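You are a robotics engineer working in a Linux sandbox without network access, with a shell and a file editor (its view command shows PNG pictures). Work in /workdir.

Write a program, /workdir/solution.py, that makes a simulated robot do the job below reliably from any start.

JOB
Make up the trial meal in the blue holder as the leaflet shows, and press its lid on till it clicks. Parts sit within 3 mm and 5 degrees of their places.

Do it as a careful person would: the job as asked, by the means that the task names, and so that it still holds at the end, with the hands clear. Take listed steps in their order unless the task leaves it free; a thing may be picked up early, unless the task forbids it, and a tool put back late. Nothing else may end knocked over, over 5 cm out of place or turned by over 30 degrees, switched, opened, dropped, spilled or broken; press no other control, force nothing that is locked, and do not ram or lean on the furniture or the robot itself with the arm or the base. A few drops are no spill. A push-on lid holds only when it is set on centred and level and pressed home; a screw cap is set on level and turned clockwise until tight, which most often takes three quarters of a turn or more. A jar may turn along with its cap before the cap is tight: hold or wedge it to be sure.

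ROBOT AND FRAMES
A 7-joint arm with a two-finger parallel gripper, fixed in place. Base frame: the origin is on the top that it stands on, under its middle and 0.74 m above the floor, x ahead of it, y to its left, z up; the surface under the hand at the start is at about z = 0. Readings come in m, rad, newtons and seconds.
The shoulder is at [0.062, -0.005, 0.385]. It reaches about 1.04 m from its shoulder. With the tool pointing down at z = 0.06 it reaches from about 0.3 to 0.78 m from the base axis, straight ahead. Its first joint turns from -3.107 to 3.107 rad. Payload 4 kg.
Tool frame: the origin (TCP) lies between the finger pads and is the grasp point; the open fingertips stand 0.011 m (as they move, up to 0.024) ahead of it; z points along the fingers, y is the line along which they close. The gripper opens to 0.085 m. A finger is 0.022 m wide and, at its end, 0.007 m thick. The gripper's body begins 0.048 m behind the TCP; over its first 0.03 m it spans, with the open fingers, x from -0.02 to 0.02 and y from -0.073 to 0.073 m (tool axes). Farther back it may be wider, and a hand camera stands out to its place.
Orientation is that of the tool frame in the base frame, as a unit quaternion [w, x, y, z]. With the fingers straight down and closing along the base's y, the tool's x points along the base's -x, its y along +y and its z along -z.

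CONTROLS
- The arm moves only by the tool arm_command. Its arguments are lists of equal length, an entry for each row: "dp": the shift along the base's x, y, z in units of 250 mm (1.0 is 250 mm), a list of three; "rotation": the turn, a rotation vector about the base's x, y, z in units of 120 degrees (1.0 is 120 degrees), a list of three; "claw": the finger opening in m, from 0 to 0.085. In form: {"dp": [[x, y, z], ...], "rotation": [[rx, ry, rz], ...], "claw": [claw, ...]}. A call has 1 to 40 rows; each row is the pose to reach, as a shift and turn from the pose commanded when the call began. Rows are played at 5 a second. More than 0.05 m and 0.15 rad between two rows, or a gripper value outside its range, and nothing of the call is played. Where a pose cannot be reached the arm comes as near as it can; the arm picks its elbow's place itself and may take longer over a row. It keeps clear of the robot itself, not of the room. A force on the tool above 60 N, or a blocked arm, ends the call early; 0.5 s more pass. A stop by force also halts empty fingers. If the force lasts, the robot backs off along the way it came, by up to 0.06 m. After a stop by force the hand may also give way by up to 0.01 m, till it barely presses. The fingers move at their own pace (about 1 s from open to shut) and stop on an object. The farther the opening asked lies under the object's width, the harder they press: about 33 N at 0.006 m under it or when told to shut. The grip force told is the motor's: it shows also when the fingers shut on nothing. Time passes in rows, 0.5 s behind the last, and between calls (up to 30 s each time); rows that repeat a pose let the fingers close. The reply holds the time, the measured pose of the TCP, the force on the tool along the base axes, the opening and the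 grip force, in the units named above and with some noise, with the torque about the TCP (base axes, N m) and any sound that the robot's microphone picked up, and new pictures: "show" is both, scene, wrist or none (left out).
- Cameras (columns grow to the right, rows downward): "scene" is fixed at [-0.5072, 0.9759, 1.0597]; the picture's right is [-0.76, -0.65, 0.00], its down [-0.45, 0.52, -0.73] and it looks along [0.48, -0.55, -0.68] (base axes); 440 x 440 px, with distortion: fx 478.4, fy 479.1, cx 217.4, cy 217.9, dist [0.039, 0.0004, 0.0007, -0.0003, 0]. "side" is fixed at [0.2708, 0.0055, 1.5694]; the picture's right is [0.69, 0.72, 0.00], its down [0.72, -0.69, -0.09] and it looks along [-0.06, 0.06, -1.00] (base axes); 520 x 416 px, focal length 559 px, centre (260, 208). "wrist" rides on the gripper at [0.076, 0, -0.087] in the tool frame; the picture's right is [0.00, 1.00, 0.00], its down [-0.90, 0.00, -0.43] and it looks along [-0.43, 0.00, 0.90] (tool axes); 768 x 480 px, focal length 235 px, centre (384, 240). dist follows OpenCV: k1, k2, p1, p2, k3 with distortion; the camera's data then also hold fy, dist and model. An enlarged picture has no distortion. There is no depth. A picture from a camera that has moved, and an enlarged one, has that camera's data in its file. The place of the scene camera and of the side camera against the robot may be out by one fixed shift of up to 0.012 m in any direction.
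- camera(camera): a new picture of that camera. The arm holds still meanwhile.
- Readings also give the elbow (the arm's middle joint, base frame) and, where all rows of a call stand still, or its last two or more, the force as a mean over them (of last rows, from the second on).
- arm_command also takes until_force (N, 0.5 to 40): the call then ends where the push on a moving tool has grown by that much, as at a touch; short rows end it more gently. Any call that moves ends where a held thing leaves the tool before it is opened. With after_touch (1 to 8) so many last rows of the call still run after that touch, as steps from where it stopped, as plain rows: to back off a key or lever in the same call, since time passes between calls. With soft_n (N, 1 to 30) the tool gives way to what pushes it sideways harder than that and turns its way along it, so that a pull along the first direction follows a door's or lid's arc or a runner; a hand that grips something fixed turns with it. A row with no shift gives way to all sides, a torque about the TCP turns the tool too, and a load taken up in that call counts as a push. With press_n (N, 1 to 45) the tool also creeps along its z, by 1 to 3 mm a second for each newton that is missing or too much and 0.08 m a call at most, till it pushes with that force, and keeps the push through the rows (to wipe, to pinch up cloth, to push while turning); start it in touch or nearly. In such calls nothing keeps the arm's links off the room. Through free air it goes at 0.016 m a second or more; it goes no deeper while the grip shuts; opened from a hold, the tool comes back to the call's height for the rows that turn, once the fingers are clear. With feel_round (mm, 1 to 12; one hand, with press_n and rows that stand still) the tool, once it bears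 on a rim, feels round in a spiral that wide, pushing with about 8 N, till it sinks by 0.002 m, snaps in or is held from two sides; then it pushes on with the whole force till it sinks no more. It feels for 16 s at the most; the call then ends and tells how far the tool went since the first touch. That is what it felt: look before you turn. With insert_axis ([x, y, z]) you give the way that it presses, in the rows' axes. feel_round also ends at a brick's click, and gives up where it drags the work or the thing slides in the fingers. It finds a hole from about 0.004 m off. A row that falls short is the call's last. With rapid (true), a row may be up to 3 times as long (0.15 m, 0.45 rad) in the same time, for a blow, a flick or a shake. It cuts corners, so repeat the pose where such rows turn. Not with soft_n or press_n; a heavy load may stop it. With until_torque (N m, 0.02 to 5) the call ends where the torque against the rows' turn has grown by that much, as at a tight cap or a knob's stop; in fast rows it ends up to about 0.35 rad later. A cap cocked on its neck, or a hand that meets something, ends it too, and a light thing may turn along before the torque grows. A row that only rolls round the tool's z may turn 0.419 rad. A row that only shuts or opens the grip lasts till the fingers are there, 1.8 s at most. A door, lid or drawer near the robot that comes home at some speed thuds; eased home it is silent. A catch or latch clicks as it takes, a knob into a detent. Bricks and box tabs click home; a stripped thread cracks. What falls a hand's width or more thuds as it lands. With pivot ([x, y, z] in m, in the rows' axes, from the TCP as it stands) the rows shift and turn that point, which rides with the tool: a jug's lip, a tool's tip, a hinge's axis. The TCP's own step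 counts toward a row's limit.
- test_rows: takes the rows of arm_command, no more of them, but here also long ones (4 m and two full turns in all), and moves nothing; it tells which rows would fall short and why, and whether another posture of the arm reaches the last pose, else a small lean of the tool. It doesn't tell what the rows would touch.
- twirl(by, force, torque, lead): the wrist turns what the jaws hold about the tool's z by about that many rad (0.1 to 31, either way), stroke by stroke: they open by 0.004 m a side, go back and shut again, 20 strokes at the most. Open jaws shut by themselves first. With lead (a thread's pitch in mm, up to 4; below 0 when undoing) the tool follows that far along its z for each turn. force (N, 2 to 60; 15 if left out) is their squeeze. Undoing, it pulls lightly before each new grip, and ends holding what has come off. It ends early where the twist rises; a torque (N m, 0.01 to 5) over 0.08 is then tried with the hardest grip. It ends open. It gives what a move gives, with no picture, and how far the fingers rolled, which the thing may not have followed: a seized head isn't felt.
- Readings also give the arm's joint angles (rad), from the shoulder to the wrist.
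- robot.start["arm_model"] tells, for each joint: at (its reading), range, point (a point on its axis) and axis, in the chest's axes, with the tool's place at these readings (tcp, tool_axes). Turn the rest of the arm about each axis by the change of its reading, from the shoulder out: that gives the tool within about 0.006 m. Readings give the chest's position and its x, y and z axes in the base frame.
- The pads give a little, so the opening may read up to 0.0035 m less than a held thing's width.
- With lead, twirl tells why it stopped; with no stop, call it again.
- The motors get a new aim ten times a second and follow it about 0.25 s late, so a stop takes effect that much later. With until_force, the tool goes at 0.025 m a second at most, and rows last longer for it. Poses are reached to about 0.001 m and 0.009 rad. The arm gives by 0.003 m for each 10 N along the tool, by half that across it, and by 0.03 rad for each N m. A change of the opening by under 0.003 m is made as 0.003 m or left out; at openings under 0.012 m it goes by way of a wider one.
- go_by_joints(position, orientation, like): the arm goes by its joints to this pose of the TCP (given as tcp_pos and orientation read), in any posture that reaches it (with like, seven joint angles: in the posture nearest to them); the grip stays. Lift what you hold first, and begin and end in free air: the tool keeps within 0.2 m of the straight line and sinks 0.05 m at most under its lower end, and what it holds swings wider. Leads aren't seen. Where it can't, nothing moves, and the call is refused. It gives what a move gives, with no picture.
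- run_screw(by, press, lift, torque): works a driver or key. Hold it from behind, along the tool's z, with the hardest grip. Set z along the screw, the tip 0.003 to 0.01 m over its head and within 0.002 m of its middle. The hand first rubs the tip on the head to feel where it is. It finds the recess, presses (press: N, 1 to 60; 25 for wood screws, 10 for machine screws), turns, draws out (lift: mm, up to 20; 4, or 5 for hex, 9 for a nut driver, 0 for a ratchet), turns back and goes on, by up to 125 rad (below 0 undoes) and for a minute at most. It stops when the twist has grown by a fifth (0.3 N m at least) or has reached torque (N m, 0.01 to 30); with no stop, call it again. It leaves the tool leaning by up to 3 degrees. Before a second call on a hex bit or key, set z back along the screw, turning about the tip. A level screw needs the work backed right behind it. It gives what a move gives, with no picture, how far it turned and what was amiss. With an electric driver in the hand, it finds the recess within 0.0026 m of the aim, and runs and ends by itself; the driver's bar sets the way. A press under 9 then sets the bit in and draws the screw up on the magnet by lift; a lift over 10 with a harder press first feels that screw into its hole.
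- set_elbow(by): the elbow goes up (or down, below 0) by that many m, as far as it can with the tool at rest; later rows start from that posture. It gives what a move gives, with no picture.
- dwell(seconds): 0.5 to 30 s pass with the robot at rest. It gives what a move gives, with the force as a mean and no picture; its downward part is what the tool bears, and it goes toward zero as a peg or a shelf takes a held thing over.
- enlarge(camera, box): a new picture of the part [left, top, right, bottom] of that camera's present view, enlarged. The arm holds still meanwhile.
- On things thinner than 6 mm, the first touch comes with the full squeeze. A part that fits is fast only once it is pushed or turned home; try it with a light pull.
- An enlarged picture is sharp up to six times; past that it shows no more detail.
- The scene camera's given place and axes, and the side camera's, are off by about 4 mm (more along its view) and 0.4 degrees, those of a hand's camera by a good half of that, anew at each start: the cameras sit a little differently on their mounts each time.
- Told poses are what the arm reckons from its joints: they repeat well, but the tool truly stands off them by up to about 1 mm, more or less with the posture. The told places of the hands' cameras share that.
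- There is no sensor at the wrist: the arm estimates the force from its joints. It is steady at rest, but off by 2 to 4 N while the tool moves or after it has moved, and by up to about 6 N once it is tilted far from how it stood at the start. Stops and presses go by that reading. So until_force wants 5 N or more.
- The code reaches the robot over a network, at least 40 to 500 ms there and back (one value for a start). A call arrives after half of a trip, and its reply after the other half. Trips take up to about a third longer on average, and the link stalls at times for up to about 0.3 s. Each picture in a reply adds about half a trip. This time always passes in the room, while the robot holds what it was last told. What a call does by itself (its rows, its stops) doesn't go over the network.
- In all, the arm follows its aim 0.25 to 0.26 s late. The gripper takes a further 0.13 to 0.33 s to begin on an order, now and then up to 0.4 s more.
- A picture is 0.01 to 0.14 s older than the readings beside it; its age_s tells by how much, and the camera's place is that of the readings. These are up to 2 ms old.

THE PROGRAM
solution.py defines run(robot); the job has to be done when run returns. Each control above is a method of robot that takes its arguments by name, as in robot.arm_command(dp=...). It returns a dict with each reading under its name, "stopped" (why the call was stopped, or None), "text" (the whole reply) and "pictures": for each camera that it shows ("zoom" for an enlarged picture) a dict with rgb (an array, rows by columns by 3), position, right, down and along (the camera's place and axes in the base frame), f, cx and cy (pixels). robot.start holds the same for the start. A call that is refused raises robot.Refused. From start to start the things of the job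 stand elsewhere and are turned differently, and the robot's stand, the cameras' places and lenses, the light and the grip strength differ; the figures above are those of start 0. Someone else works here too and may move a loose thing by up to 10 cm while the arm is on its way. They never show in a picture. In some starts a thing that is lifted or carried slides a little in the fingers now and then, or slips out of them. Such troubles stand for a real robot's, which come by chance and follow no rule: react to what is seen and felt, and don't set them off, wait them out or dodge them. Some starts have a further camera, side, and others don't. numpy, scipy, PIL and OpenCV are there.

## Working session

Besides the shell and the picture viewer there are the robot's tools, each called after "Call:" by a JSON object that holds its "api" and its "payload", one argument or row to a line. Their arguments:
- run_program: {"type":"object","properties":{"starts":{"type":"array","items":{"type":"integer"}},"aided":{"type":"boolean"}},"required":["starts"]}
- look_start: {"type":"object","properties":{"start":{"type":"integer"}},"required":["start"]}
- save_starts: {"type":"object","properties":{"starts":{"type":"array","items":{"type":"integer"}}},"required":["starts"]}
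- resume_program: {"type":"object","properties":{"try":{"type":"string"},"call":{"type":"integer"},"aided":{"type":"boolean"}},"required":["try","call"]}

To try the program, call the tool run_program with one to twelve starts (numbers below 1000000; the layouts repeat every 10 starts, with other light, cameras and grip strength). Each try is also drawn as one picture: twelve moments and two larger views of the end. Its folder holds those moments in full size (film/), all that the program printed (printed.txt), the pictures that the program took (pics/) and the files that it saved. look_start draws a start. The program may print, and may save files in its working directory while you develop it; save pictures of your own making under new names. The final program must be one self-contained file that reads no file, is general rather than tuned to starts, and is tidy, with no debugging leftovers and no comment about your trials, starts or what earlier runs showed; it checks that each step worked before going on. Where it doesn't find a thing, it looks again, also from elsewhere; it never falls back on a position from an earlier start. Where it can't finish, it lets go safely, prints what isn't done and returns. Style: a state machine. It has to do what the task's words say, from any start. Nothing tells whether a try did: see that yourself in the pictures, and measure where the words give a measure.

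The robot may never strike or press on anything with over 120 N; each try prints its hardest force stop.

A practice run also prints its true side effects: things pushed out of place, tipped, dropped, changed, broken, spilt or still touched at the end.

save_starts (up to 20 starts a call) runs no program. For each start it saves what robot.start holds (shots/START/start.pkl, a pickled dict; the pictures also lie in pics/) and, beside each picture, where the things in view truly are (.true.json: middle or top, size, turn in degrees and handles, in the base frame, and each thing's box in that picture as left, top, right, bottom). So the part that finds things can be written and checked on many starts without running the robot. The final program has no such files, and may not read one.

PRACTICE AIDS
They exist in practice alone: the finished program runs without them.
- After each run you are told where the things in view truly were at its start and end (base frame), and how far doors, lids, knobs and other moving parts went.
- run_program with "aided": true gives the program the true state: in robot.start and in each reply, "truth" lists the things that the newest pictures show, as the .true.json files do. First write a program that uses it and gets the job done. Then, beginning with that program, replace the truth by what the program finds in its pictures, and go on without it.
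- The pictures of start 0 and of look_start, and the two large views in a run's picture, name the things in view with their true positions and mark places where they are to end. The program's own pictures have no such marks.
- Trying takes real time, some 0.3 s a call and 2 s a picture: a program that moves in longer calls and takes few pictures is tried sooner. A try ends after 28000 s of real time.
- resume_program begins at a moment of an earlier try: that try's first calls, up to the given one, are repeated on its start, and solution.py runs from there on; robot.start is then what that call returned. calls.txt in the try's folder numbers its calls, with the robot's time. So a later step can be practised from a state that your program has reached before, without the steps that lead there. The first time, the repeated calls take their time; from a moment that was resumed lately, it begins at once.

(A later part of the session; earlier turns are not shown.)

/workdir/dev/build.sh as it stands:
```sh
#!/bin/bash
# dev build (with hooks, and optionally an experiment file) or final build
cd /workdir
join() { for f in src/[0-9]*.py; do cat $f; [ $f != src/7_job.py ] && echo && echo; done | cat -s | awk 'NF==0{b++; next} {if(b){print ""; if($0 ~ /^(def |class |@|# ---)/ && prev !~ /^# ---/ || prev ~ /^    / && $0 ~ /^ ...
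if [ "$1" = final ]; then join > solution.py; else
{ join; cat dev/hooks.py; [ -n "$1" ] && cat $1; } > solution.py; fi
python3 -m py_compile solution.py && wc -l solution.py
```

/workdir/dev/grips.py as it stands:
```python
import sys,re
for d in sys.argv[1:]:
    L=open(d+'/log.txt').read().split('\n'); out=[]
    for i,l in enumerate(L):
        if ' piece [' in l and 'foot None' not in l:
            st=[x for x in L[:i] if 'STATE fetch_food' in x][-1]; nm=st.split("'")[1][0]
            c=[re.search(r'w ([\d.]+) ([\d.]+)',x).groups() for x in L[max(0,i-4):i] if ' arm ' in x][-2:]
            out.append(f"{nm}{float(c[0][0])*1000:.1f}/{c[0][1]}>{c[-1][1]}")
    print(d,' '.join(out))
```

```bash
cd /workdir && dev/build.sh final && cmp solution.py dev/final_066.py; python3 dev/grips.py runs/067_start77 runs/067_start80; for s in 77 80; do echo == $s; grep -n -B5 "TROUBLE" runs/067_start$s/log.txt | cut -c1-210; done; grep -c STATE runs/067_start77/log.txt; grep "STATE" runs/067_start77/log.txt | awk '{print $3}' | sort | uniq -c
```

```text
2095 solution.py
runs/067_start77 m29.3/16.8>17.0 m30.8/21.4>21.2 m28.5/12.1>0.1 m28.1/12.7>12.1 m28.1/12.8>12.3 m30.4/21.0>21.0 m28.9/16.3>16.5 m28.5/13.2>11.6 m28.5/12.4>12.2 m28.5/11.9>9.2 m27.7/9.7>9.2 g27.4/6.5>6.6 g27.0/9.1>9.4 g27.0/6.3>6.2 r45.2/6.4>6.2 r44.8/7.3>7.1 r44.8/5.6>5.6 p30.8/7.5>8.0 p31.2/8.4>7.9 p31.2/8.3>8.4
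runs/067_start80 m29.3/16.3>16.2 m29.6/16.6>16.0 m28.9/12.4>12.7 m29.6/16.5>17.1 m28.9/15.9>16.1 m28.9/16.0>16.4 g27.3/6.7>7.2 g26.9/5.8>5.5 g27.3/6.4>8.2 r45.2/6.5>6.0 r45.2/8.7>8.6 r44.9/7.2>6.3 p31.2/6.3>5.7 p31.2/7.1>7.1 p31.2/6.1>5.8
== 77
176- 255.3   #123 arm 1  [0.7304, -0.0403, 0.0737] w 0.046 0.0 F [1.3, -1.8, 1.1] q [0.0, 1.39, -0.2, 0.48, 0.43, 1.45, 0.91]   
177- 256.7   #124 arm 4  [0.7311, -0.0397, 0.0735] w 0.046 0.1 F [0.7, -1.6, 1.2] q [0.01, 1.4, -0.19, 0.46, 0.42, 1.46, 0.9]   
178- 258.8   #125 arm 7 {'until_force': 6.0} [0.7311, -0.0397, 0.0379] w 0.046 0.0 F [1.4, 0.2, 0.7] q [0.01, 1.46, -0.19, 0.44, 0.42, 1.42, 0.89]   
179- 261.1   #126 arm 3  [0.731, -0.0398, 0.0379] w 0.0285 12.1 F [1.4, 0.1, 0.7] q [0.01, 1.46, -0.19, 0.45, 0.42, 1.42, 0.89]   
180- 262.6   #127 arm 6  [0.7312, -0.04, 0.0963] w 0.0247 0.1 F [2.3, -0.3, 0.0] q [0.0, 1.38, -0.24, 0.45, 0.46, 1.5, 0.9] stopped in row 6: the held thing left the tool; the commanded pose is   
181: 262.6 TROUBLE fetch_food stopped in row 6: the held thing left the tool; the commanded pose is now the measured one
--
254- 355.8   #171 arm 6  [0.7315, -0.0415, 0.0966] w 0.0281 12.1 F [0.8, 0.5, -0.6] q [0.03, 1.36, -0.06, 0.47, 0.3, 1.48, 0.93]   
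255- 355.8  piece [ 0.7285 -0.0467  0.    ] [0. 0.] err [0.5 1.3] z 0.058 tilt 1 yaw -19.0 grip 0.0281 12.1 lean 16 foot [0.0047 0.     0.0388]
256- 355.8  cpu 10.4
257- 355.8 STATE place_food ('meatball', array([ 0.7285, -0.0467,  0.    ]))
258- 358.6   #172 arm 21  [0.5725, 0.008, 0.0965] w 0.0243 0.0 F [1.0, 0.7, 0.3] q [0.06, 1.02, -0.0, 1.28, 0.1, 1.11, 0.26] stopped in row 10: the held thing left the tool; the commanded pose is  
259: 358.6 TROUBLE place_food stopped in row 10: the held thing left the tool; the commanded pose is now the measured one
--
383- 514.2   #250 arm 1  [0.3883, 0.019, 0.0904] w 0.0 35.0 F [0.8, 0.5, 0.8] q [0.24, 0.7, 0.26, 2.26, -0.7, 0.26, 1.27]   
384- 515.5   #251 arm 4  [0.3876, 0.0184, 0.0904] w 0.0 35.4 F [1.3, 0.7, -0.5] q [0.24, 0.7, 0.26, 2.26, -0.7, 0.26, 1.27]   
385- 516.3   #252 arm 1  [0.3876, 0.0183, 0.0904] w 0.0 35.4 F [1.4, 0.6, -0.5] q [0.24, 0.7, 0.26, 2.26, -0.7, 0.26, 1.27]   
386- 517.7   #253 arm 4  [0.3875, 0.0194, 0.0906] w 0.0 35.2 F [0.8, -0.5, -0.7] q [0.23, 0.7, 0.24, 2.27, -0.71, 0.24, 1.27]   
387- 519.6   #254 arm 5 {'until_force': 6.0} [0.3875, 0.0199, 0.0692] w 0.0 34.9 F [1.9, -0.6, 1.9] q [0.16, 0.76, 0.15, 2.27, -0.74, 0.16, 1.3] stopped in row 5: the force on the tool changed by as much as was
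388: 519.6 TROUBLE nudge the fingers met something on their way down
== 80
382- 572.0  cpu 12.1
383- 572.0 STATE place_food ('gravy pellet', array([ 0.4309, -0.1889,  0.    ]))
384- 576.5   #272 arm 19  [0.2027, 0.2163, 0.094] w 0.0265 4.9 F [0.8, 1.4, 0.3] q [1.19, 0.67, 0.28, 2.48, -1.5, 0.17, 0.54]   
385- 577.3   #273 arm 1  [0.203, 0.2162, 0.094] w 0.0265 5.2 F [0.8, 1.4, 0.3] q [1.19, 0.67, 0.28, 2.48, -1.5, 0.17, 0.54]   
386- 578.8   #274 arm 4  [0.2036, 0.2169, 0.093] w 0.025 0.0 F [0.5, 1.3, 0.3] q [1.19, 0.67, 0.28, 2.48, -1.51, 0.17, 0.54] stopped in row 4: the held thing left the tool; the commanded pose is   
387: 578.8 TROUBLE place_food stopped in row 4: the held thing left the tool; the commanded pose is now the measured one
127
      1 begin
      1 check_lid
     20 fetch_food
      1 fetch_lid
      1 fetch_tray
      1 finish
     47 inspect
     26 nudge
     19 place_food
      1 press_lid
      2 put_aside
      3 recover
      1 seat_tray
      3 survey
```

Call:
{"api": "run_program", "payload": {
  "starts": [83,84,85,86,87,88]
}}

```text
start 83: the program ran to its end; ended at 1178 s after 516 calls; force stops 0; side effects: none; picture: runs/068_start83/film.png
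truly, at the start (base frame, m): four-part tray middle [0.314, 0.426, 0.019], turned -178.0 degrees; frozen meatball middle [0.362, 0.616, 0.025], turned -109.0 degrees; frozen meatball middle [0.328, 0.565, 0.025], turned 165.0 degrees; frozen meatball middle [0.164, 0.724, 0.015], turned 70.0 degrees; frozen meatball middle [0.383, 0.554, 0.025], turned -142.0 degrees; frozen meatball middle [0.537, 0.52, 0.015], turned 56.0 degrees; frozen meatball middle [0.273, 0.711, 0.015], turned -142.0 degrees; gravy pellet middle [0.164, -0.224, 0.02], turned 167.0 degrees; gravy pellet middle [0.408, -0.165, 0.01], turned -128.0 degrees; gravy pellet middle [0.46, -0.281, 0.01], turned -118.0 degrees; rice portion middle [0.233, -0.158, 0.022], turned -144.0 degrees; rice portion middle [0.052, -0.25, 0.022], turned 5.0 degrees; pea portion middle [0.18, -0.308, 0.016], turned -177.0 degrees; pea portion middle [0.364, 0.157, 0.011], turned 157.0 degrees; pea portion middle [0.236, 0.238, 0.019], turned 0.0 degrees; clear lid middle [0.305, -0.032, 0.013], turned -1.0 degrees
truly, at the end (base frame, m): four-part tray middle [0.24, 0.199, 0.027], turned -90.0 degrees; frozen meatball middle [0.278, 0.248, 0.027], turned -89.0 degrees; frozen meatball middle [0.245, 0.215, 0.027], turned 135.0 degrees; frozen meatball middle [0.279, 0.281, 0.027], turned -28.0 degrees; frozen meatball middle [0.245, 0.248, 0.027], turned -158.0 degrees; frozen meatball middle [0.278, 0.214, 0.027], turned -35.0 degrees; frozen meatball middle [0.244, 0.282, 0.027], turned -124.0 degrees; gravy pellet middle [0.204, 0.28, 0.021], turned -116.0 degrees; gravy pellet middle [0.204, 0.215, 0.021], turned -99.0 degrees; gravy pellet middle [0.205, 0.248, 0.021], turned -74.0 degrees; rice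 portion middle [0.213, 0.169, 0.024], turned -85.0 degrees; rice portion middle [0.268, 0.168, 0.024], turned 80.0 degrees; pea portion middle [0.24, 0.118, 0.023], turned -26.0 degrees; pea portion middle [0.204, 0.117, 0.023], turned -165.0 degrees; pea portion middle [0.277, 0.119, 0.023], turned 14.0 degrees; clear lid middle [0.24, 0.199, 0.052], turned 90.0 degrees
The meal is made up and closed.

start 84: the program ran to its end; ended at 1144 s after 509 calls; force stops 0; side effects: none; picture: runs/068_start84/film.png
truly, at the start (base frame, m): four-part tray middle [0.327, 0.353, 0.019], turned -177.0 degrees; frozen meatball middle [0.079, 0.238, 0.015], turned -180.0 degrees; frozen meatball middle [-0.002, 0.465, 0.015], turned 32.0 degrees; frozen meatball middle [0.342, 0.703, 0.015], turned 86.0 degrees; frozen meatball middle [0.455, 0.595, 0.015], turned 158.0 degrees; frozen meatball middle [0.13, 0.362, 0.015], turned 72.0 degrees; frozen meatball middle [0.055, 0.509, 0.015], turned 114.0 degrees; gravy pellet middle [0.21, -0.288, 0.02], turned 18.0 degrees; gravy pellet middle [0.236, -0.379, 0.01], turned -77.0 degrees; gravy pellet middle [0.257, -0.271, 0.02], turned 89.0 degrees; rice portion middle [0.516, -0.226, 0.012], turned -51.0 degrees; rice portion middle [0.195, -0.212, 0.022], turned -124.0 degrees; pea portion middle [0.326, -0.371, 0.011], turned 70.0 degrees; pea portion middle [0.342, -0.264, 0.021], turned -51.0 degrees; pea portion middle [0.387, 0.051, 0.011], turned 107.0 degrees; clear lid middle [0.293, -0.075, 0.013], turned -6.0 degrees
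truly, at the end (base frame, m): four-part tray middle [0.24, 0.15, 0.027], turned -90.0 degrees; frozen meatball middle [0.278, 0.166, 0.027], turned 91.0 degrees; frozen meatball middle [0.245, 0.166, 0.027], turned -14.0 degrees; frozen meatball middle [0.244, 0.233, 0.027], turned 118.0 degrees; frozen meatball middle [0.277, 0.234, 0.027], turned 109.0 degrees; frozen meatball middle [0.277, 0.199, 0.027], turned 53.0 degrees; frozen meatball middle [0.244, 0.199, 0.027], turned 71.0 degrees; gravy pellet middle [0.203, 0.232, 0.021], turned 64.0 degrees; gravy pellet middle [0.204, 0.165, 0.021], turned 60.0 degrees; gravy pellet middle [0.204, 0.198, 0.021], turned 150.0 degrees; rice portion middle [0.268, 0.119, 0.024], turned -35.0 degrees; rice portion middle [0.213, 0.118, 0.024], turned -48.0 degrees; pea portion middle [0.241, 0.069, 0.023], turned -105.0 degrees; pea portion middle [0.277, 0.07, 0.023], turned 64.0 degrees; pea portion middle [0.205, 0.07, 0.023], turned 105.0 degrees; clear lid middle [0.24, 0.15, 0.052], turned 90.0 degrees
looking for the gravy pellet
The meal is made up and closed.

start 85: the program ran to its end; ended at 1057 s after 484 calls; force stops 0; side effects: none; picture: runs/068_start85/film.png
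truly, at the start (base frame, m): four-part tray middle [0.493, 0.236, 0.019], turned 137.0 degrees; frozen meatball middle [0.761, 0.24, 0.025], turned 92.0 degrees; frozen meatball middle [0.656, 0.497, 0.015], turned 178.0 degrees; frozen meatball middle [0.665, 0.032, 0.015], turned 150.0 degrees; frozen meatball middle [0.738, 0.437, 0.015], turned -96.0 degrees; frozen meatball middle [0.772, 0.148, 0.014], turned 38.0 degrees; frozen meatball middle [0.468, 0.501, 0.015], turned -179.0 degrees; gravy pellet middle [0.114, -0.439, 0.01], turned 74.0 degrees; gravy pellet middle [0.07, -0.247, 0.02], turned -65.0 degrees; gravy pellet middle [0.092, -0.304, 0.02], turned 136.0 degrees; rice portion middle [0.244, -0.448, 0.012], turned 53.0 degrees; rice portion middle [0.112, -0.203, 0.022], turned -42.0 degrees; pea portion middle [0.411, -0.149, 0.011], turned -42.0 degrees; pea portion middle [-0.054, -0.225, 0.011], turned 72.0 degrees; pea portion middle [0.315, -0.399, 0.011], turned 86.0 degrees; clear lid middle [0.264, -0.168, 0.013], turned -46.0 degrees
truly, at the end (base frame, m): four-part tray middle [0.381, 0.042, 0.027], turned -135.0 degrees; frozen meatball middle [0.42, 0.026, 0.027], turned 29.0 degrees; frozen meatball middle [0.466, 0.073, 0.027], turned 99.0 degrees; frozen meatball middle [0.395, 0.051, 0.027], turned 147.0 degrees; frozen meatball middle [0.441, 0.096, 0.027], turned -80.0 degrees; frozen meatball middle [0.442, 0.05, 0.026], turned 111.0 degrees; frozen meatball middle [0.418, 0.073, 0.027], turned 139.0 degrees; gravy pellet middle [0.39, 0.102, 0.021], turned 120.0 degrees; gravy pellet middle [0.413, 0.125, 0.021], turned -20.0 degrees; gravy pellet middle [0.366, 0.078, 0.021], turned 180.0 degrees; rice portion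 middle [0.378, 0.0, 0.024], turned 97.0 degrees; rice portion middle [0.34, 0.039, 0.024], turned -11.0 degrees; pea portion middle [0.351, -0.042, 0.023], turned 29.0 degrees; pea portion middle [0.299, 0.01, 0.023], turned -136.0 degrees; pea portion middle [0.324, -0.015, 0.023], turned -124.0 degrees; clear lid middle [0.381, 0.042, 0.052], turned 45.0 degrees
The meal is made up and closed.

start 86: the program ran to its end; ended at 1126 s after 569 calls; force stops 0; side effects: none; picture: runs/068_start86/film.png
truly, at the start (base frame, m): four-part tray middle [0.517, 0.199, 0.019], turned 134.0 degrees; frozen meatball middle [0.742, 0.204, 0.025], turned -42.0 degrees; frozen meatball middle [0.455, 0.395, 0.015], turned 60.0 degrees; frozen meatball middle [0.624, 0.404, 0.025], turned -93.0 degrees; frozen meatball middle [0.626, 0.274, 0.025], turned -157.0 degrees; frozen meatball middle [0.788, 0.401, 0.015], turned -121.0 degrees; frozen meatball middle [0.677, 0.139, 0.015], turned -107.0 degrees; gravy pellet middle [0.229, -0.425, 0.01], turned 157.0 degrees; gravy pellet middle [0.186, -0.35, 0.02], turned -18.0 degrees; gravy pellet middle [0.29, -0.401, 0.01], turned 82.0 degrees; rice portion middle [-0.015, -0.309, 0.012], turned -82.0 degrees; rice portion middle [0.077, -0.159, 0.022], turned -65.0 degrees; pea portion middle [0.044, -0.242, 0.021], turned 39.0 degrees; pea portion middle [0.436, -0.097, 0.011], turned 23.0 degrees; pea portion middle [0.233, -0.302, 0.021], turned 70.0 degrees; clear lid middle [0.287, -0.164, 0.013], turned -39.0 degrees
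truly, at the end (base frame, m): four-part tray middle [0.381, 0.043, 0.027], turned -135.0 degrees; frozen meatball middle [0.466, 0.073, 0.027], turned -110.0 degrees; frozen meatball middle [0.395, 0.05, 0.027], turned 14.0 degrees; frozen meatball middle [0.418, 0.028, 0.027], turned -167.0 degrees; frozen meatball middle [0.418, 0.075, 0.027], turned -174.0 degrees; frozen meatball middle [0.441, 0.098, 0.027], turned -104.0 degrees; frozen meatball middle [0.443, 0.051, 0.027], turned -71.0 degrees; gravy pellet middle [0.392, 0.103, 0.021], turned -174.0 degrees; gravy pellet middle [0.413, 0.126, 0.021], turned 17.0 degrees; gravy pellet middle [0.367, 0.079, 0.021], turned 112.0 degrees; rice portion middle [0.378, 0.001, 0.024], turned -37.0 degrees; rice portion middle [0.34, 0.04, 0.024], turned -5.0 degrees; pea portion middle [0.299, 0.011, 0.023], turned 160.0 degrees; pea portion middle [0.324, -0.015, 0.023], turned 83.0 degrees; pea portion middle [0.35, -0.04, 0.023], turned 175.0 degrees; clear lid middle [0.381, 0.043, 0.052], turned 45.0 degrees
fetch_food: the fingers did not shut on a rice portion
The meal is made up and closed.

start 87: the program ran to its end; ended at 1048 s after 504 calls; force stops 0; side effects: none; picture: runs/068_start87/film.png
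truly, at the start (base frame, m): four-part tray middle [0.506, 0.099, 0.019], turned 131.0 degrees; frozen meatball middle [0.669, 0.188, 0.025], turned -25.0 degrees; frozen meatball middle [0.334, 0.177, 0.015], turned -89.0 degrees; frozen meatball middle [0.656, 0.408, 0.015], turned 153.0 degrees; frozen meatball middle [0.591, 0.198, 0.025], turned -88.0 degrees; frozen meatball middle [0.697, 0.338, 0.015], turned -96.0 degrees; frozen meatball middle [0.728, -0.046, 0.015], turned -5.0 degrees; gravy pellet middle [-0.097, -0.152, 0.01], turned -111.0 degrees; gravy pellet middle [0.172, -0.371, 0.02], turned 22.0 degrees; gravy pellet middle [0.043, -0.253, 0.02], turned -145.0 degrees; rice portion middle [0.253, -0.497, 0.012], turned -90.0 degrees; rice portion middle [0.176, -0.554, 0.012], turned 14.0 degrees; pea portion middle [0.299, -0.388, 0.011], turned -165.0 degrees; pea portion middle [0.195, -0.452, 0.011], turned 112.0 degrees; pea portion middle [-0.085, -0.407, 0.011], turned -160.0 degrees; clear lid middle [0.176, -0.212, 0.013], turned -43.0 degrees
truly, at the end (base frame, m): four-part tray middle [0.312, -0.028, 0.027], turned -135.0 degrees; frozen meatball middle [0.326, -0.019, 0.027], turned -37.0 degrees; frozen meatball middle [0.372, -0.02, 0.027], turned -61.0 degrees; frozen meatball middle [0.372, 0.028, 0.027], turned 168.0 degrees; frozen meatball middle [0.349, 0.004, 0.027], turned -116.0 degrees; frozen meatball middle [0.396, 0.005, 0.027], turned -160.0 degrees; frozen meatball middle [0.349, -0.043, 0.027], turned -113.0 degrees; gravy pellet middle [0.345, 0.055, 0.021], turned -37.0 degrees; gravy pellet middle [0.321, 0.033, 0.021], turned 54.0 degrees; gravy pellet middle [0.298, 0.009, 0.021], turned -86.0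 degrees; rice portion middle [0.31, -0.069, 0.024], turned -74.0 degrees; rice portion middle [0.271, -0.03, 0.024], turned 61.0 degrees; pea portion middle [0.255, -0.084, 0.023], turned -71.0 degrees; pea portion middle [0.229, -0.059, 0.023], turned -140.0 degrees; pea portion middle [0.281, -0.111, 0.023], turned 4.0 degrees; clear lid middle [0.312, -0.028, 0.052], turned 45.0 degrees
fetch_food: a rice portion is not where it was
The meal is made up and closed.

start 88: the program ran to its end; ended at 1242 s after 598 calls; force stops 0; side effects: none; picture: runs/068_start88/film.png
truly, at the start (base frame, m): four-part tray middle [0.28, 0.376, 0.019], turned -179.0 degrees; frozen meatball middle [0.505, 0.663, 0.015], turned -156.0 degrees; frozen meatball middle [0.503, 0.466, 0.015], turned -142.0 degrees; frozen meatball middle [0.411, 0.486, 0.025], turned -13.0 degrees; frozen meatball middle [0.251, 0.51, 0.025], turned 50.0 degrees; frozen meatball middle [0.076, 0.288, 0.015], turned -37.0 degrees; frozen meatball middle [0.193, 0.529, 0.015], turned -118.0 degrees; gravy pellet middle [0.343, -0.349, 0.01], turned 150.0 degrees; gravy pellet middle [0.248, -0.335, 0.01], turned -173.0 degrees; gravy pellet middle [0.249, -0.27, 0.02], turned -14.0 degrees; rice portion middle [0.458, -0.302, 0.012], turned -170.0 degrees; rice portion middle [0.114, -0.345, 0.012], turned -52.0 degrees; pea portion middle [0.276, -0.21, 0.021], turned 53.0 degrees; pea portion middle [0.509, -0.164, 0.011], turned 55.0 degrees; pea portion middle [0.381, 0.126, 0.011], turned -133.0 degrees; clear lid middle [0.291, -0.067, 0.013], turned -4.0 degrees
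truly, at the end (base frame, m): four-part tray middle [0.24, 0.151, 0.027], turned -90.0 degrees; frozen meatball middle [0.244, 0.233, 0.027], turned 86.0 degrees; frozen meatball middle [0.278, 0.233, 0.027], turned 127.0 degrees; frozen meatball middle [0.278, 0.2, 0.027], turned 1.0 degrees; frozen meatball middle [0.245, 0.199, 0.027], turned 18.0 degrees; frozen meatball middle [0.279, 0.166, 0.027], turned -127.0 degrees; frozen meatball middle [0.244, 0.166, 0.027], turned -146.0 degrees; gravy pellet middle [0.204, 0.198, 0.021], turned -152.0 degrees; gravy pellet middle [0.205, 0.165, 0.021], turned -101.0 degrees; gravy pellet middle [0.204, 0.232, 0.021], turned 25.0 degrees; rice portion middle [0.267, 0.118, 0.024], turned -127.0 degrees; rice portion middle [0.213, 0.119, 0.024], turned 23.0 degrees; pea portion middle [0.205, 0.071, 0.023], turned 151.0 degrees; pea portion middle [0.24, 0.069, 0.023], turned 134.0 degrees; pea portion middle [0.276, 0.069, 0.023], turned -108.0 degrees; clear lid middle [0.24, 0.151, 0.052], turned 90.0 degrees
The meal is made up and closed.
```

```bash
cd /workdir && python3 dev/judge.py <<E
83|240 199 27 -90|278 248 27 245 215 27 279 281 27 245 248 27 278 214 27 244 282 27 204 280 21 204 215 21 205 248 21 213 169 24 268 168 24 240 118 23 204 117 23 277 119 23|240 199 52 90
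84|240 150 27 -90|278 166 27 245 166 27 244 233 27 277 234 27 277 199 27 244 199 27 203 232 21 204 165 21 204 198 21 268 119 24 213 118 24 241 69 23 277 70 23 205 70 23|240 150 52 90
85|381 42 27 -135|420 26 27 466 73 27 395 51 27 441 96 27 442 50 26 418 73 27 390 102 21 413 125 21 366 78 21 378 0 24 340 39 24 351 -42 23 299 10 23 324 -15 23|381 42 52 45
86|381 43 27 -135|466 73 27 395 50 27 418 28 27 418 75 27 441 98 27 443 51 27 392 103 21 413 126 21 367 79 21 378 1 24 340 40 24 299 11 23 324 -15 23 350 -40 23|381 43 52 45
87|312 -28 27 -135|326 -19 27 372 -20 27 372 28 27 349 4 27 396 5 27 349 -43 27 345 55 21 321 33 21 298 9 21 310 -69 24 271 -30 24 255 -84 23 229 -59 23 281 -111 23|312 -28 52 45
88|240 151 27 -90|244 233 27 278 233 27 278 200 27 245 199 27 279 166 27 244 166 27 204 198 21 205 165 21 204 232 21 267 118 24 213 119 24 205 71 23 240 69 23 276 69 23|240 151 52 90
E
```

```text
83 food vs tray 2.0 vs holder 3.0 heights ok True | tray 1.0 z 27.0 yaw 0.0 | lid 0.0 z 52.0 yaw 0.0
84 food vs tray 2.0 vs holder 2.0 heights ok True | tray 0.0 z 27.0 yaw 0.0 | lid 0.0 z 52.0 yaw 0.0
85 food vs tray 2.0 vs holder 2.5 heights ok True | tray 0.9 z 27.0 yaw 0.0 | lid 0.0 z 52.0 yaw 0.0
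86 food vs tray 1.8 vs holder 2.2 heights ok True | tray 1.0 z 27.0 yaw 0.0 | lid 0.0 z 52.0 yaw 0.0
87 food vs tray 2.0 vs holder 2.0 heights ok True | tray 0.9 z 27.0 yaw 0.0 | lid 0.0 z 52.0 yaw 0.0
88 food vs tray 2.0 vs holder 1.6 heights ok True | tray 1.0 z 27.0 yaw 0.0 | lid 0.0 z 52.0 yaw 0.0
```

View /workdir/runs/068_start85/film.png

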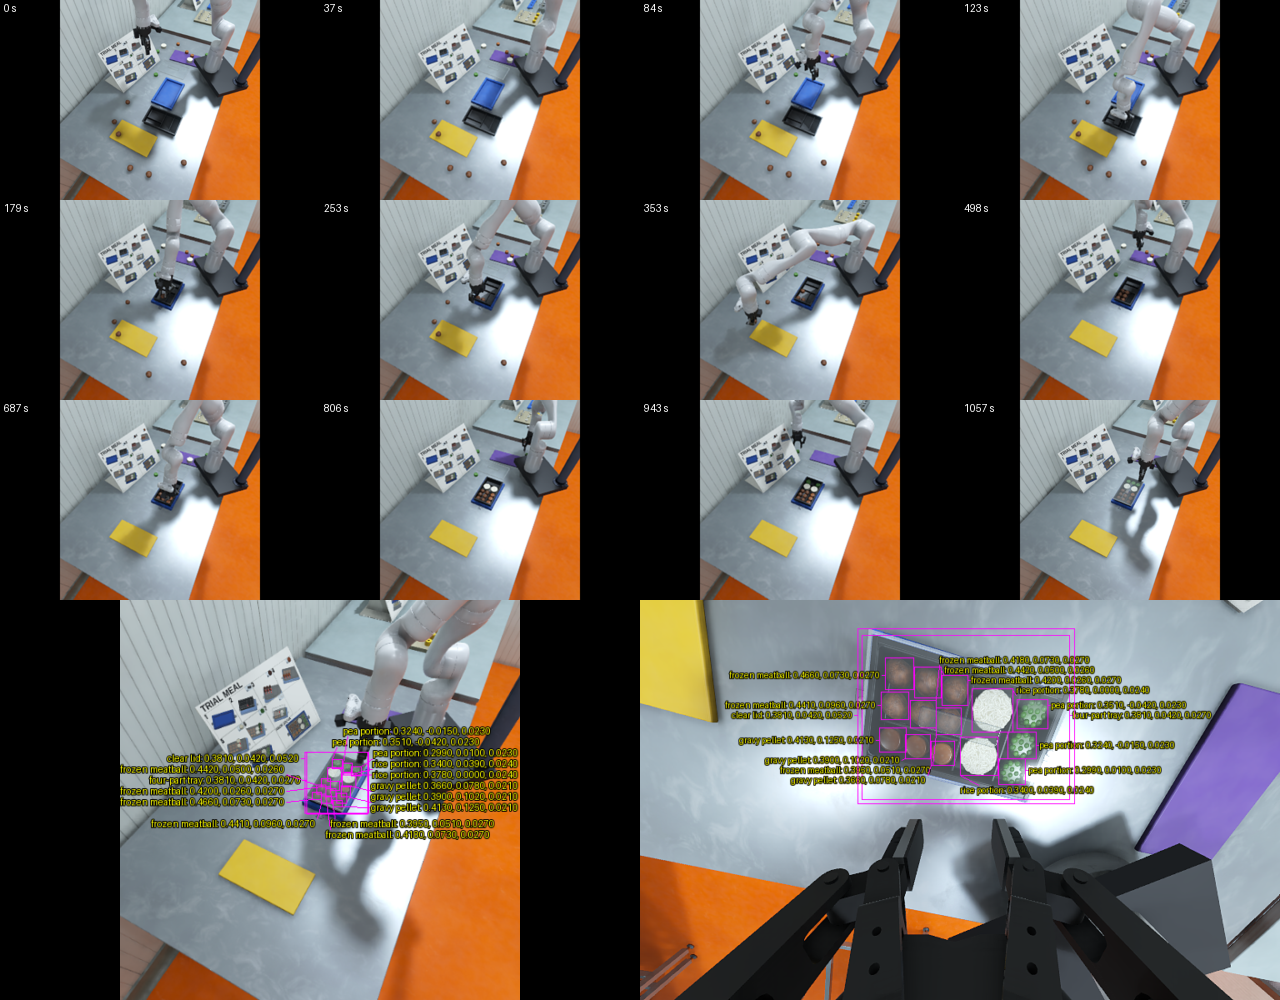

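```bash
cd /workdir && cat src/6_plan.py
```

```text
# -------------------------------------------------------------------------------------- plans

HEADINGS = np.radians(np.arange(0, 360, 15))
LEANS = np.radians([0, 4, 8, 12, 16, 20, 25, -6, -12, -18, -24])
FEW_LEANS = np.radians([0, 12, -12, 25, -24])
ALL_LEANS = np.r_[LEANS, np.radians([32, -32, 40, -40, 48, -48])]   # for want of anything better
SHIFTS = (0, 0.003, -0.003, 0.005, -0.005)      # how far off the pads' middle a piece may be taken
PLAYS = ((0.016, 0), (0.007, 2), (0.002, 10))   # of the open fingers round a piece, with the risks
DROPS = np.r_[np.arange(0.0005, 0.016, 0.001), np.arange(0.017, 0.04, 0.003)]
MOST_LEAN = 0.72    # of the hand, to set upright what it has taken askew
LET_GO = 0.0035     # how much wider than a piece the fingers open to let it go
PUSH_COST = 11.0    # what speaks against putting a piece down beside its slot and pushing it there
# Ways to push, as opening, tool point, heading against the push, and lean: with the pad of one
# open finger, or with the edge of the shut fingers.
PUSHERS = ([(width, (0, side * width / 2, tip(width)), -side * np.pi / 2, lean)
            for lean in FEW_LEANS for width in (OPEN, 0.070) for side in (1, -1)]
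           + [(0.0, (side * 0.011, 0, tip(0.0)), (side < 0) * np.pi, lean)
              for lean in FEW_LEANS for side in (1, -1) if side * lean <= 0])
# How far beside and above a ball's middle the shut fingertips are when they touch it.
BALL_TOUCHES = ((0.0188, 0.007), (0.0169, 0.010), (0.0154, 0.0115), (0.014, 0.0122))
DOUBTFUL = 0.027    # a piece that scored less may not be there


@dataclass
class Load:
    """What the hand holds."""
    body: np.ndarray    # its points in its own axes
    foot: np.ndarray    # the origin of these, in tool axes
    yaw: float = 0.0    # against the hand's heading
    lean: float = 0.0   # of the hand, at which it is level

    @classmethod
    def taken(cls, body, place, pose):
        heading, lean, _ = angles_of(turn(*place[3:]).T @ turn(*pose[3:]))
        return cls(body, (place[:3] - pose[:3]) @ hand_axes(pose), -heading, lean)

    def slid(self, by):
        return replace(self, foot=self.foot + [by, 0, 0])

    def leaning(self, lean):
        """The same, to be put down with the hand at another lean."""
        body = (self.points() - self.foot) @ hand_axes([0, 0, 0, 0, lean]).T
        return Load(body, self.foot, 0.0, lean)

    def points(self):
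        """Its points in tool axes."""
        return self.body @ turn(self.yaw).T @ hand_axes([0, 0, 0, 0, self.lean]) + self.foot

    def balls(self):
        points = self.points()
        if len(points) < 16:
            points = np.concatenate([a + np.outer([0, 0.25, 0.5, 0.75], b - a)
                                     for a, b in sides_of(points)])
        return np.pad(points[::len(points) // 49 + 1], ((0, 0), (0, 1)))

    def pose_for(self, place):
        """The hand's pose at which it stands level at this place."""
        return poses_with(self.foot, place[:3], [place[3] - self.yaw], [self.lean])[0]


def camera_pixels(poses, points):
    """Where the points show in the hand camera's whole picture at these poses."""
    ahead = ((points - poses[..., None, :3]) @ hand_axes(poses) - CAMERA_AT) @ CAMERA_AXES.T
    return CAMERA_SIZE / 2 + CAMERA_FOCAL * ahead[..., :2] / ahead[..., 2:].clip(1e-3)


def strain(poses):
    """What speaks against poses for the arm's sake."""
    return (0.6 * np.abs(polar(poses)[..., 3]) + 2 * ~reachable(poses, 0.1)
            + 2 * posture(poses)[..., 4] ** 2)


def awkward(lean, shift):
    """What speaks against taking a piece with the hand leaning, or off the middle of the pads."""
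    return 4 * abs(lean) + 800 * abs(shift)


def righting(piece, grasps):
    """The leans at which a piece taken at these poses is most upright, and the tilts left then."""
    x, _, z = np.moveaxis(piece.axes[:, 2] @ hand_axes(grasps), -1, 0)
    leans = np.arctan2(-x, -z).clip(-MOST_LEAN, MOST_LEAN)
    return leans, np.arccos((-x * np.sin(leans) - z * np.cos(leans)).clip(-1, 1))


@dataclass
class Scene:
    """What is known of the table, and the poses that can be chosen on it."""
    holder: np.ndarray = None
    leaflet: np.ndarray = None
    tray: np.ndarray = None
    lid: np.ndarray = None
    table: Plan = None
    mats: list = field(default_factory=list)
    loose: list = field(default_factory=list)       # pieces on the table
    inside: list = field(default_factory=list)      # pieces in the seated tray
    used: list = field(default_factory=list)        # the latest spots chosen on the table
    blocked: list = field(default_factory=list)     # poses that the fingers did not get down to

    def solids(self, but=None, give=0.0):
        solids = ROBOT + self.mats + [piece.solid(give) for piece in self.loose + self.inside
                                      if piece is not but and piece.score > DOUBTFUL]
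        for place, solids_of in ((self.holder, holder_solids), (self.leaflet, leaflet_solids),
                                 (self.tray, tray_solids), (self.lid, lid_solids)):
            if place is not None and place is not but:
                solids = solids + solids_of(place)
        return solids

    def near(self, point, but=None, give=0.0):
        return [solid for solid in self.solids(but, give)
                if solid.distance(point + np.outer([0, 0.15], UP)).min() < 0.15]

    def blinds(self):
        """What hides parts of the table from above."""
        foot = rings((0.07, 0.1), (0.07, 0.3), count=8) + SHOULDER * [1, 1, 0]
        return [STAND, foot, leaflet_face(self.leaflet, 0.006)]

    def in_holder(self, piece):
        return within(piece.foot, self.holder, HOLDER[:, :2].max(0) - 0.005)

    def filling(self, food):
        """Each slot of a food, with the piece in the tray that belongs there or None."""
        frame = np.r_[(self.tray[:3] + raised(self.holder, HOLDER_FLOOR)[:3]) / 2, self.tray[3]]
        slots = put(np.c_[food.slots, [TRAY_FLOOR] * len(food.slots)], frame)
        pieces = [piece for piece in self.inside if piece.food is food]
        costs = [apart(slots, piece.foot).clip(0, 0.005) + 1e-5 * np.arange(len(slots))
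                 for piece in pieces]
        pairs = zip(*linear_sum_assignment(np.reshape(costs, (-1, len(slots)))))
        owners = {k: pieces[i] for i, k in pairs}
        return [(slot, owners.get(k)) for k, slot in enumerate(slots)]

    def out_of_place(self, piece):
        """How far a piece in the tray lies from the nearest slot for its food."""
        return apart(piece.food.slots, local(piece.foot, self.tray)).min()

    def has_room(self, piece, feet, overlap):
        """Whether a piece would be clear of all else on these feet, but for so much overlap."""
        radius, half = piece.food.radius, piece.food.height / 2
        ends = {side * (half - overlap) * np.hypot(*piece.axes[:2, 2]) for side in (1, -1)}
        girth = rings(*[(radius - overlap, end) for end in ends], count=16) @ piece.axes.T
        points = np.reshape(feet, (-1, 1, 3)) + girth + UP * half
        return all(solid.distance(points).min() > 0 for solid in self.near(piece.foot, piece))

    def lies_flat(self, piece):
        """Whether a piece in the tray stands upright on its floor."""
        return not np.any(piece.tilt) and piece.foot[2] < self.tray[2] + TRAY_FLOOR + 0.002

    def free_spot(self, radius):
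        """A bare place on the table, in easy reach and not used of late, for so large a thing."""
        plan = self.table
        room = cv2.distanceTransform(plain_table(plan).astype(np.uint8), cv2.DIST_L2, 5) * plan.cell
        spots = plan.points[::4, ::4][room[::4, ::4] > radius + 0.005] * [1, 1, 0]
        spots = spots[(np.abs(apart(spots, SHOULDER) - 0.46) < 0.13)
                      & (apart(spots, self.holder) > 0.13)]
        if len(spots) == 0:
            raise Trouble("there is no free spot on the table")
        gaps = np.min([solid.distance(spots + UP * 0.008) for solid in self.solids()]
                      + [apart(spots, used) for used in self.used], axis=0)
        cost = apart(spots, self.holder) - 20 * gaps.clip(None, radius + 0.035)
        self.used = self.used[-2:] + [spots[cost.argmin()]]
        return self.used[-1]

    def viewpoints(self, points, eye, now, balls):
        """Poses that have the points in the camera's sight, those with it nearest to eye first."""
        shifts = np.r_[[0 * UP], rings((0.03, 0), (0.07, 0), (0.13, 0), count=8)]
        eyes = eye + shifts + np.multiply.outer([0, 0.04, 0.09, 0.16], UP)[:, None]
        poses = poses_with(CAMERA_AT, eyes, HEADINGS[::2], LEANS)
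        poses = poses[reachable(poses, 0.08)]
        pixels = camera_pixels(poses, points)
        poses = poses[((pixels > 6) & (pixels < (CAMERA_SIZE[0] - 6, FINGER_ROW))).all((1, 2))]
        eyes = poses[:, :3] + hand_axes(poses) @ CAMERA_AT
        rolls = polar(poses)[:, 3]
        cost = (30 * np.linalg.norm((eyes - eye) * [1.5, 1.5, 0.5], axis=1) + np.abs(poses[:, 4])
                + 0.4 * np.abs(rolls) + 0.3 * np.abs(rolls - polar(now)[3])
                + 2 * (0.25 - posture(poses)[:, 1]).clip(0))
        solids, screens = self.solids(), ROBOT + leaflet_solids(self.leaflet)[:1]
        for k in np.argsort(cost)[:400]:
            sight = np.linspace(points.mean(0), eyes[k], 12)[2:]
            if min(screen.distance(sight).min() for screen in screens) > 0.012 \
                    and clearance(poses[k], balls, solids) > 0.015:
                yield poses[k]

    def release(self, piece, load, spot, drops=DROPS):
        """The best pose at which to let a piece go over a spot, and what speaks against it."""
        feet = spot + np.outer(drops - load.body[:, 2].min(), UP)
        poses = poses_with(load.foot, feet, self.holder[3] + HEADINGS, [load.lean])
        lowest, poses = poses[:, 2].min(), poses[liftable(poses, 0.04)]
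        if len(poses) == 0:
            return None, np.inf
        room = clearance(poses, hand_balls(2 * piece.food.radius + LET_GO), self.near(spot, piece))
        cost = (piece.food.bounce * (poses[:, 2] - lowest) + strain(poses)
                + 300 * (0.003 - room).clip(0) + np.where(room > 0, 0, np.inf))
        return poses[cost.argmin()], cost.min()

    def push(self, piece, slot):
        """How to push a piece to its slot: poses to begin, end and leave at, opening; or None."""
        food, gap = piece.food, slot - piece.foot
        solids, best, least = self.near(piece.foot, piece), None, 600 * apart(slot, piece.foot) + 2
        for swerve in np.radians([0, 3, -3, 7, -7, 13, -13, 22, -22, 33, -33]):
            bearing = np.arctan2(gap[1], gap[0]) + swerve
            ahead, aside = turn(bearing).T[:2]
            way, miss = np.linspace(0, gap @ ahead, 6)[:, None] * ahead, 1000 * abs(gap @ aside)
            if miss > least or not self.has_room(piece, piece.foot + way[1:], 0.004):
                continue
            way[0] = -0.002 * ahead
            flank = piece.foot - food.radius * ahead + UP * food.height
            pads = np.array([flank + shift * aside - UP * bite
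                             for shift in (0, 0.003, -0.003) for bite in food.bites])
            for width, point, heading, lean in PUSHERS:
                paths = poses_with(point, pads, [bearing + heading], [lean])
                paths = paths[:, None] + np.pad(way, ((0, 0), (0, 3)))
                if miss + abs(lean) > least or not liftable(paths, 0.045).all():
                    continue
                room = clearance(paths, hand_balls(width), solids).min(1)
                cost = (miss + abs(lean) + 0.1 * strain(paths).max(1) + 0.05 * np.arange(len(pads))
                        + 100 * (0.002 - room).clip(0) + np.where(room > 0, 0, np.inf))
                if cost.min() < least:
                    first, last = paths[cost.argmin(), [0, -1]]
                    away = last - np.r_[0.0015 * ahead, 0, 0, 0]
                    best, least = (first, last, away, width), cost.min()
        return best

    def touch_up(self, piece, slot, on_top=True, aside=0.0):
        """The same for the tips of the shut fingers, which need no room beside the piece.

        They drag it by its top, at or aside from the middle of that, or push a ball high up.
        A ball that is dragged rolls, and lags behind the fingers.
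        """
        gap = (slot - piece.foot) * [1, 1, 0]
        bearing, start = np.arctan2(gap[1], gap[0]), 0 * gap
        if on_top:
            gap *= 1 + 0.5 * (piece.food is MEATBALL)
            points = np.c_[np.sign(LEANS) * (FINGERTIPS[0] - aside * np.cos(LEANS)), 0 * LEANS,
                           tip(0.0) - 0.0013 + aside * np.abs(np.sin(LEANS))]
            poses = [poses_with(point, piece.top, HEADINGS, [lean])
                     for point, lean in zip(points, LEANS)]
        else:
            start = -0.0017 * turn(bearing)[:, 0]
            headings = bearing + np.radians([0, 15, -15, 30, -30])
            poses = [poses_with((0, side * beside, tip(0.0) + above), piece.middle,
                                headings + side * np.pi / 2, LEANS)
                     for side in (1, -1) for beside, above in BALL_TOUCHES]
        paths = np.concatenate(poses)[:, None] + np.pad([start, gap], ((0, 0), (0, 3)))
        paths = paths[liftable(paths, 0.045).all(1)]
        if len(paths) == 0 or not self.has_room(piece, np.linspace(piece.foot, slot, 5)[1:], 0.005):
            return None
        room = clearance(paths, hand_balls(0.0), self.near(piece.foot, piece)).min(1)
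        cost = (3 * np.abs(paths[:, 0, 4]) + np.abs(np.cos(paths[:, 0, 3] - bearing)) * start.any()
                + 0.2 * strain(paths).max(1) + 100 * paths[:, 0, 2] * start.any()
                + 300 * (0.002 - room).clip(0))
        first, last = paths[cost.argmin()]
        return (first, last, last, 0.0) if room[cost.argmin()] > -0.0015 else None

    def shove(self, piece, slot):
        """The best of the ways to shift a piece to its slot, or None."""
        if not self.lies_flat(piece):
            return self.touch_up(piece, slot)
        if piece.food is MEATBALL:
            return (self.push(piece, slot) or self.touch_up(piece, slot, on_top=False)
                    or self.touch_up(piece, slot))
        drag = self.touch_up(piece, slot) or self.touch_up(piece, slot, aside=0.005)
        return drag if drag and apart(piece.foot, slot) < 0.008 else self.push(piece, slot) or drag

    def staging(self, piece, now):
        """Where to shove a piece: off what it leans on, or to where the fingers get round it."""
        axis = piece.axes[:, 2] * np.sign(piece.axes[2, 2])
        downhill = piece.foot + axis * [0.022, 0.022, 0]
        if 0.7 < axis[2] < 0.99 and piece.attempts % 2 == 0 and self.shove(piece, downhill):
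            return downhill
        scene = replace(self, inside=[other for other in self.inside if other is not piece])
        offsets = rings(*[(distance, 0) for distance in np.arange(0.005, 0.04, 0.005)], count=12)
        spots = [spot for spot in put(offsets, np.r_[piece.foot, self.tray[3]])
                 if self.has_room(piece, spot, 0.003) and self.shove(piece, spot)]
        return next((spot for spot in spots
                     if scene.grasp(replace(piece, foot=spot), now, FEW_LEANS)),
                    spots[len(spots) // 2] if spots else None)

    def landing(self, piece, slot):
        """Where to let a piece go: over its slot, or beside it if it can be pushed from there."""
        food = piece.food
        scene = replace(self, inside=[other for other in self.inside if other is not piece])
        tips = UP * (food.height - food.bites[-1])
        loads = [(Load.taken(food.body, np.zeros(4), grasp), awkward(grasp[4], shift))
                 for shift in SHIFTS
                 for grasp in poses_with((shift, 0, tip(2 * food.radius)), tips, [0], FEW_LEANS)]

        def against(spot, drops):
            return min(scene.release(piece, load, spot, drops)[1] + own for load, own in loads)

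        best, least = slot, against(slot, DROPS)
        for offset, quarter in itertools.product(np.arange(0.008, 0.027, 0.003), range(4)):
            spot = put((offset, 0, 0), np.r_[slot, self.tray[3] + quarter * np.pi / 2])
            if PUSH_COST < least and scene.has_room(Piece(food, spot), spot, 0.0025):
                cost = PUSH_COST + 100 * offset + against(spot, DROPS[:4])
                if cost < least and scene.push(Piece(food, spot), slot):
                    best, least = spot, cost
        return best

    def grasp(self, piece, now, leans, spot=None):
        """The best way to take a piece, to let it go over the spot: pose, its width, opening.

        The more often a piece has been in the way, the closer the fingers may pass other things.
        """
        food, best, least = piece.food, None, np.inf
        boldness = min(piece.attempts, 4) * (piece in self.inside)
        needed, give = -0.002 * (boldness > 0), 0.0015 * max(boldness - 1, 0)
        solids, axis = self.near(piece.foot, piece, give), piece.axes[:, 2]
        headings = self.holder[3] + HEADINGS
        along = np.abs(np.sin(headings) * axis[0] - np.cos(headings) * axis[1])
        # The pads come to its round side, or to the faces of one that lies on that.
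        sides = ((2 * food.radius, headings[along < 0.22], food.height / 2, abs(axis[2])),
                 (food.height, headings[along > 0.96], food.radius - 0.002, 1.0))
        for side, shift, lean, bite in itertools.product(sides, SHIFTS, leans, food.bites):
            width, headings, top, steep = side
            spared = food.bites[0] - bite
            own = awkward(lean, shift) + 400 * spared
            tips = piece.middle + UP * (steep * (top - bite) + (1 - steep) * (2 * spared - 0.003))
            if own > least or len(headings) == 0:
                continue
            grasps = poses_with((shift, 0, tip(width)), tips, headings, [lean])
            grasps = grasps[liftable(grasps, 0.06)]
            if len(grasps) == 0:
                continue
            if spot is not None:
                load = Load.taken(food.body, np.r_[piece.foot, 0], grasps[0])
                own += min(self.release(piece, load, spot)[1], 200)
            own += (strain(grasps) + 0.3 * np.abs(polar(grasps)[:, 3] - polar(now)[3])
                    + 10 * righting(piece, grasps)[1]
                    + sum(40 * (np.abs(np.sin(grasps[:, 3] - pose[3])) < 0.2)
                          for pose in self.blocked if apart(pose, piece.foot) < 0.025))
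            above = clearance(raised(grasps, 0.055), hand_balls(width + 0.016), solids)
            for play, risk in PLAYS[:2 + (boldness > 0)]:
                room = clearance(grasps, np.r_[hand_balls(width), hand_balls(width + play)], solids)
                room = np.minimum(room, above)
                cost = (own + risk + 200 * (0.005 - room).clip(0)
                        + np.where(room > needed, 9000 * (-room).clip(0), np.inf))
                if cost.min() < least:
                    best, least = (grasps[cost.argmin()], width, width + play), cost.min()
        return best

    def grasp_flat(self, flat, place, goals):
        """The best pose at which to take the tray or the lid, for one of the goals, or None."""
        solids, balls = self.solids(place), hand_balls(flat.width + 0.02)
        best, least = None, np.inf
        for (*point, heading), lean, goal in itertools.product(flat.grips, LEANS, goals):
            own = poses_with((0, 0, tip(flat.width)), point, [heading], [lean])[0]
            grasp = np.r_[put(own[:3], place), angles_of(turn(*place[3:]) @ turn(*own[3:]))]
            poses = np.array([grasp, Load.taken(flat.body, place, grasp).pose_for(goal)])
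            cost = 2 * strain(poses).sum() + 4 * abs(lean)
            if cost < least and liftable(poses, 0.06).all() \
                    and clearance(np.r_[poses, raised(poses, 0.055)], balls, solids).min() > 0:
                best, least = grasp, cost
        return best
```

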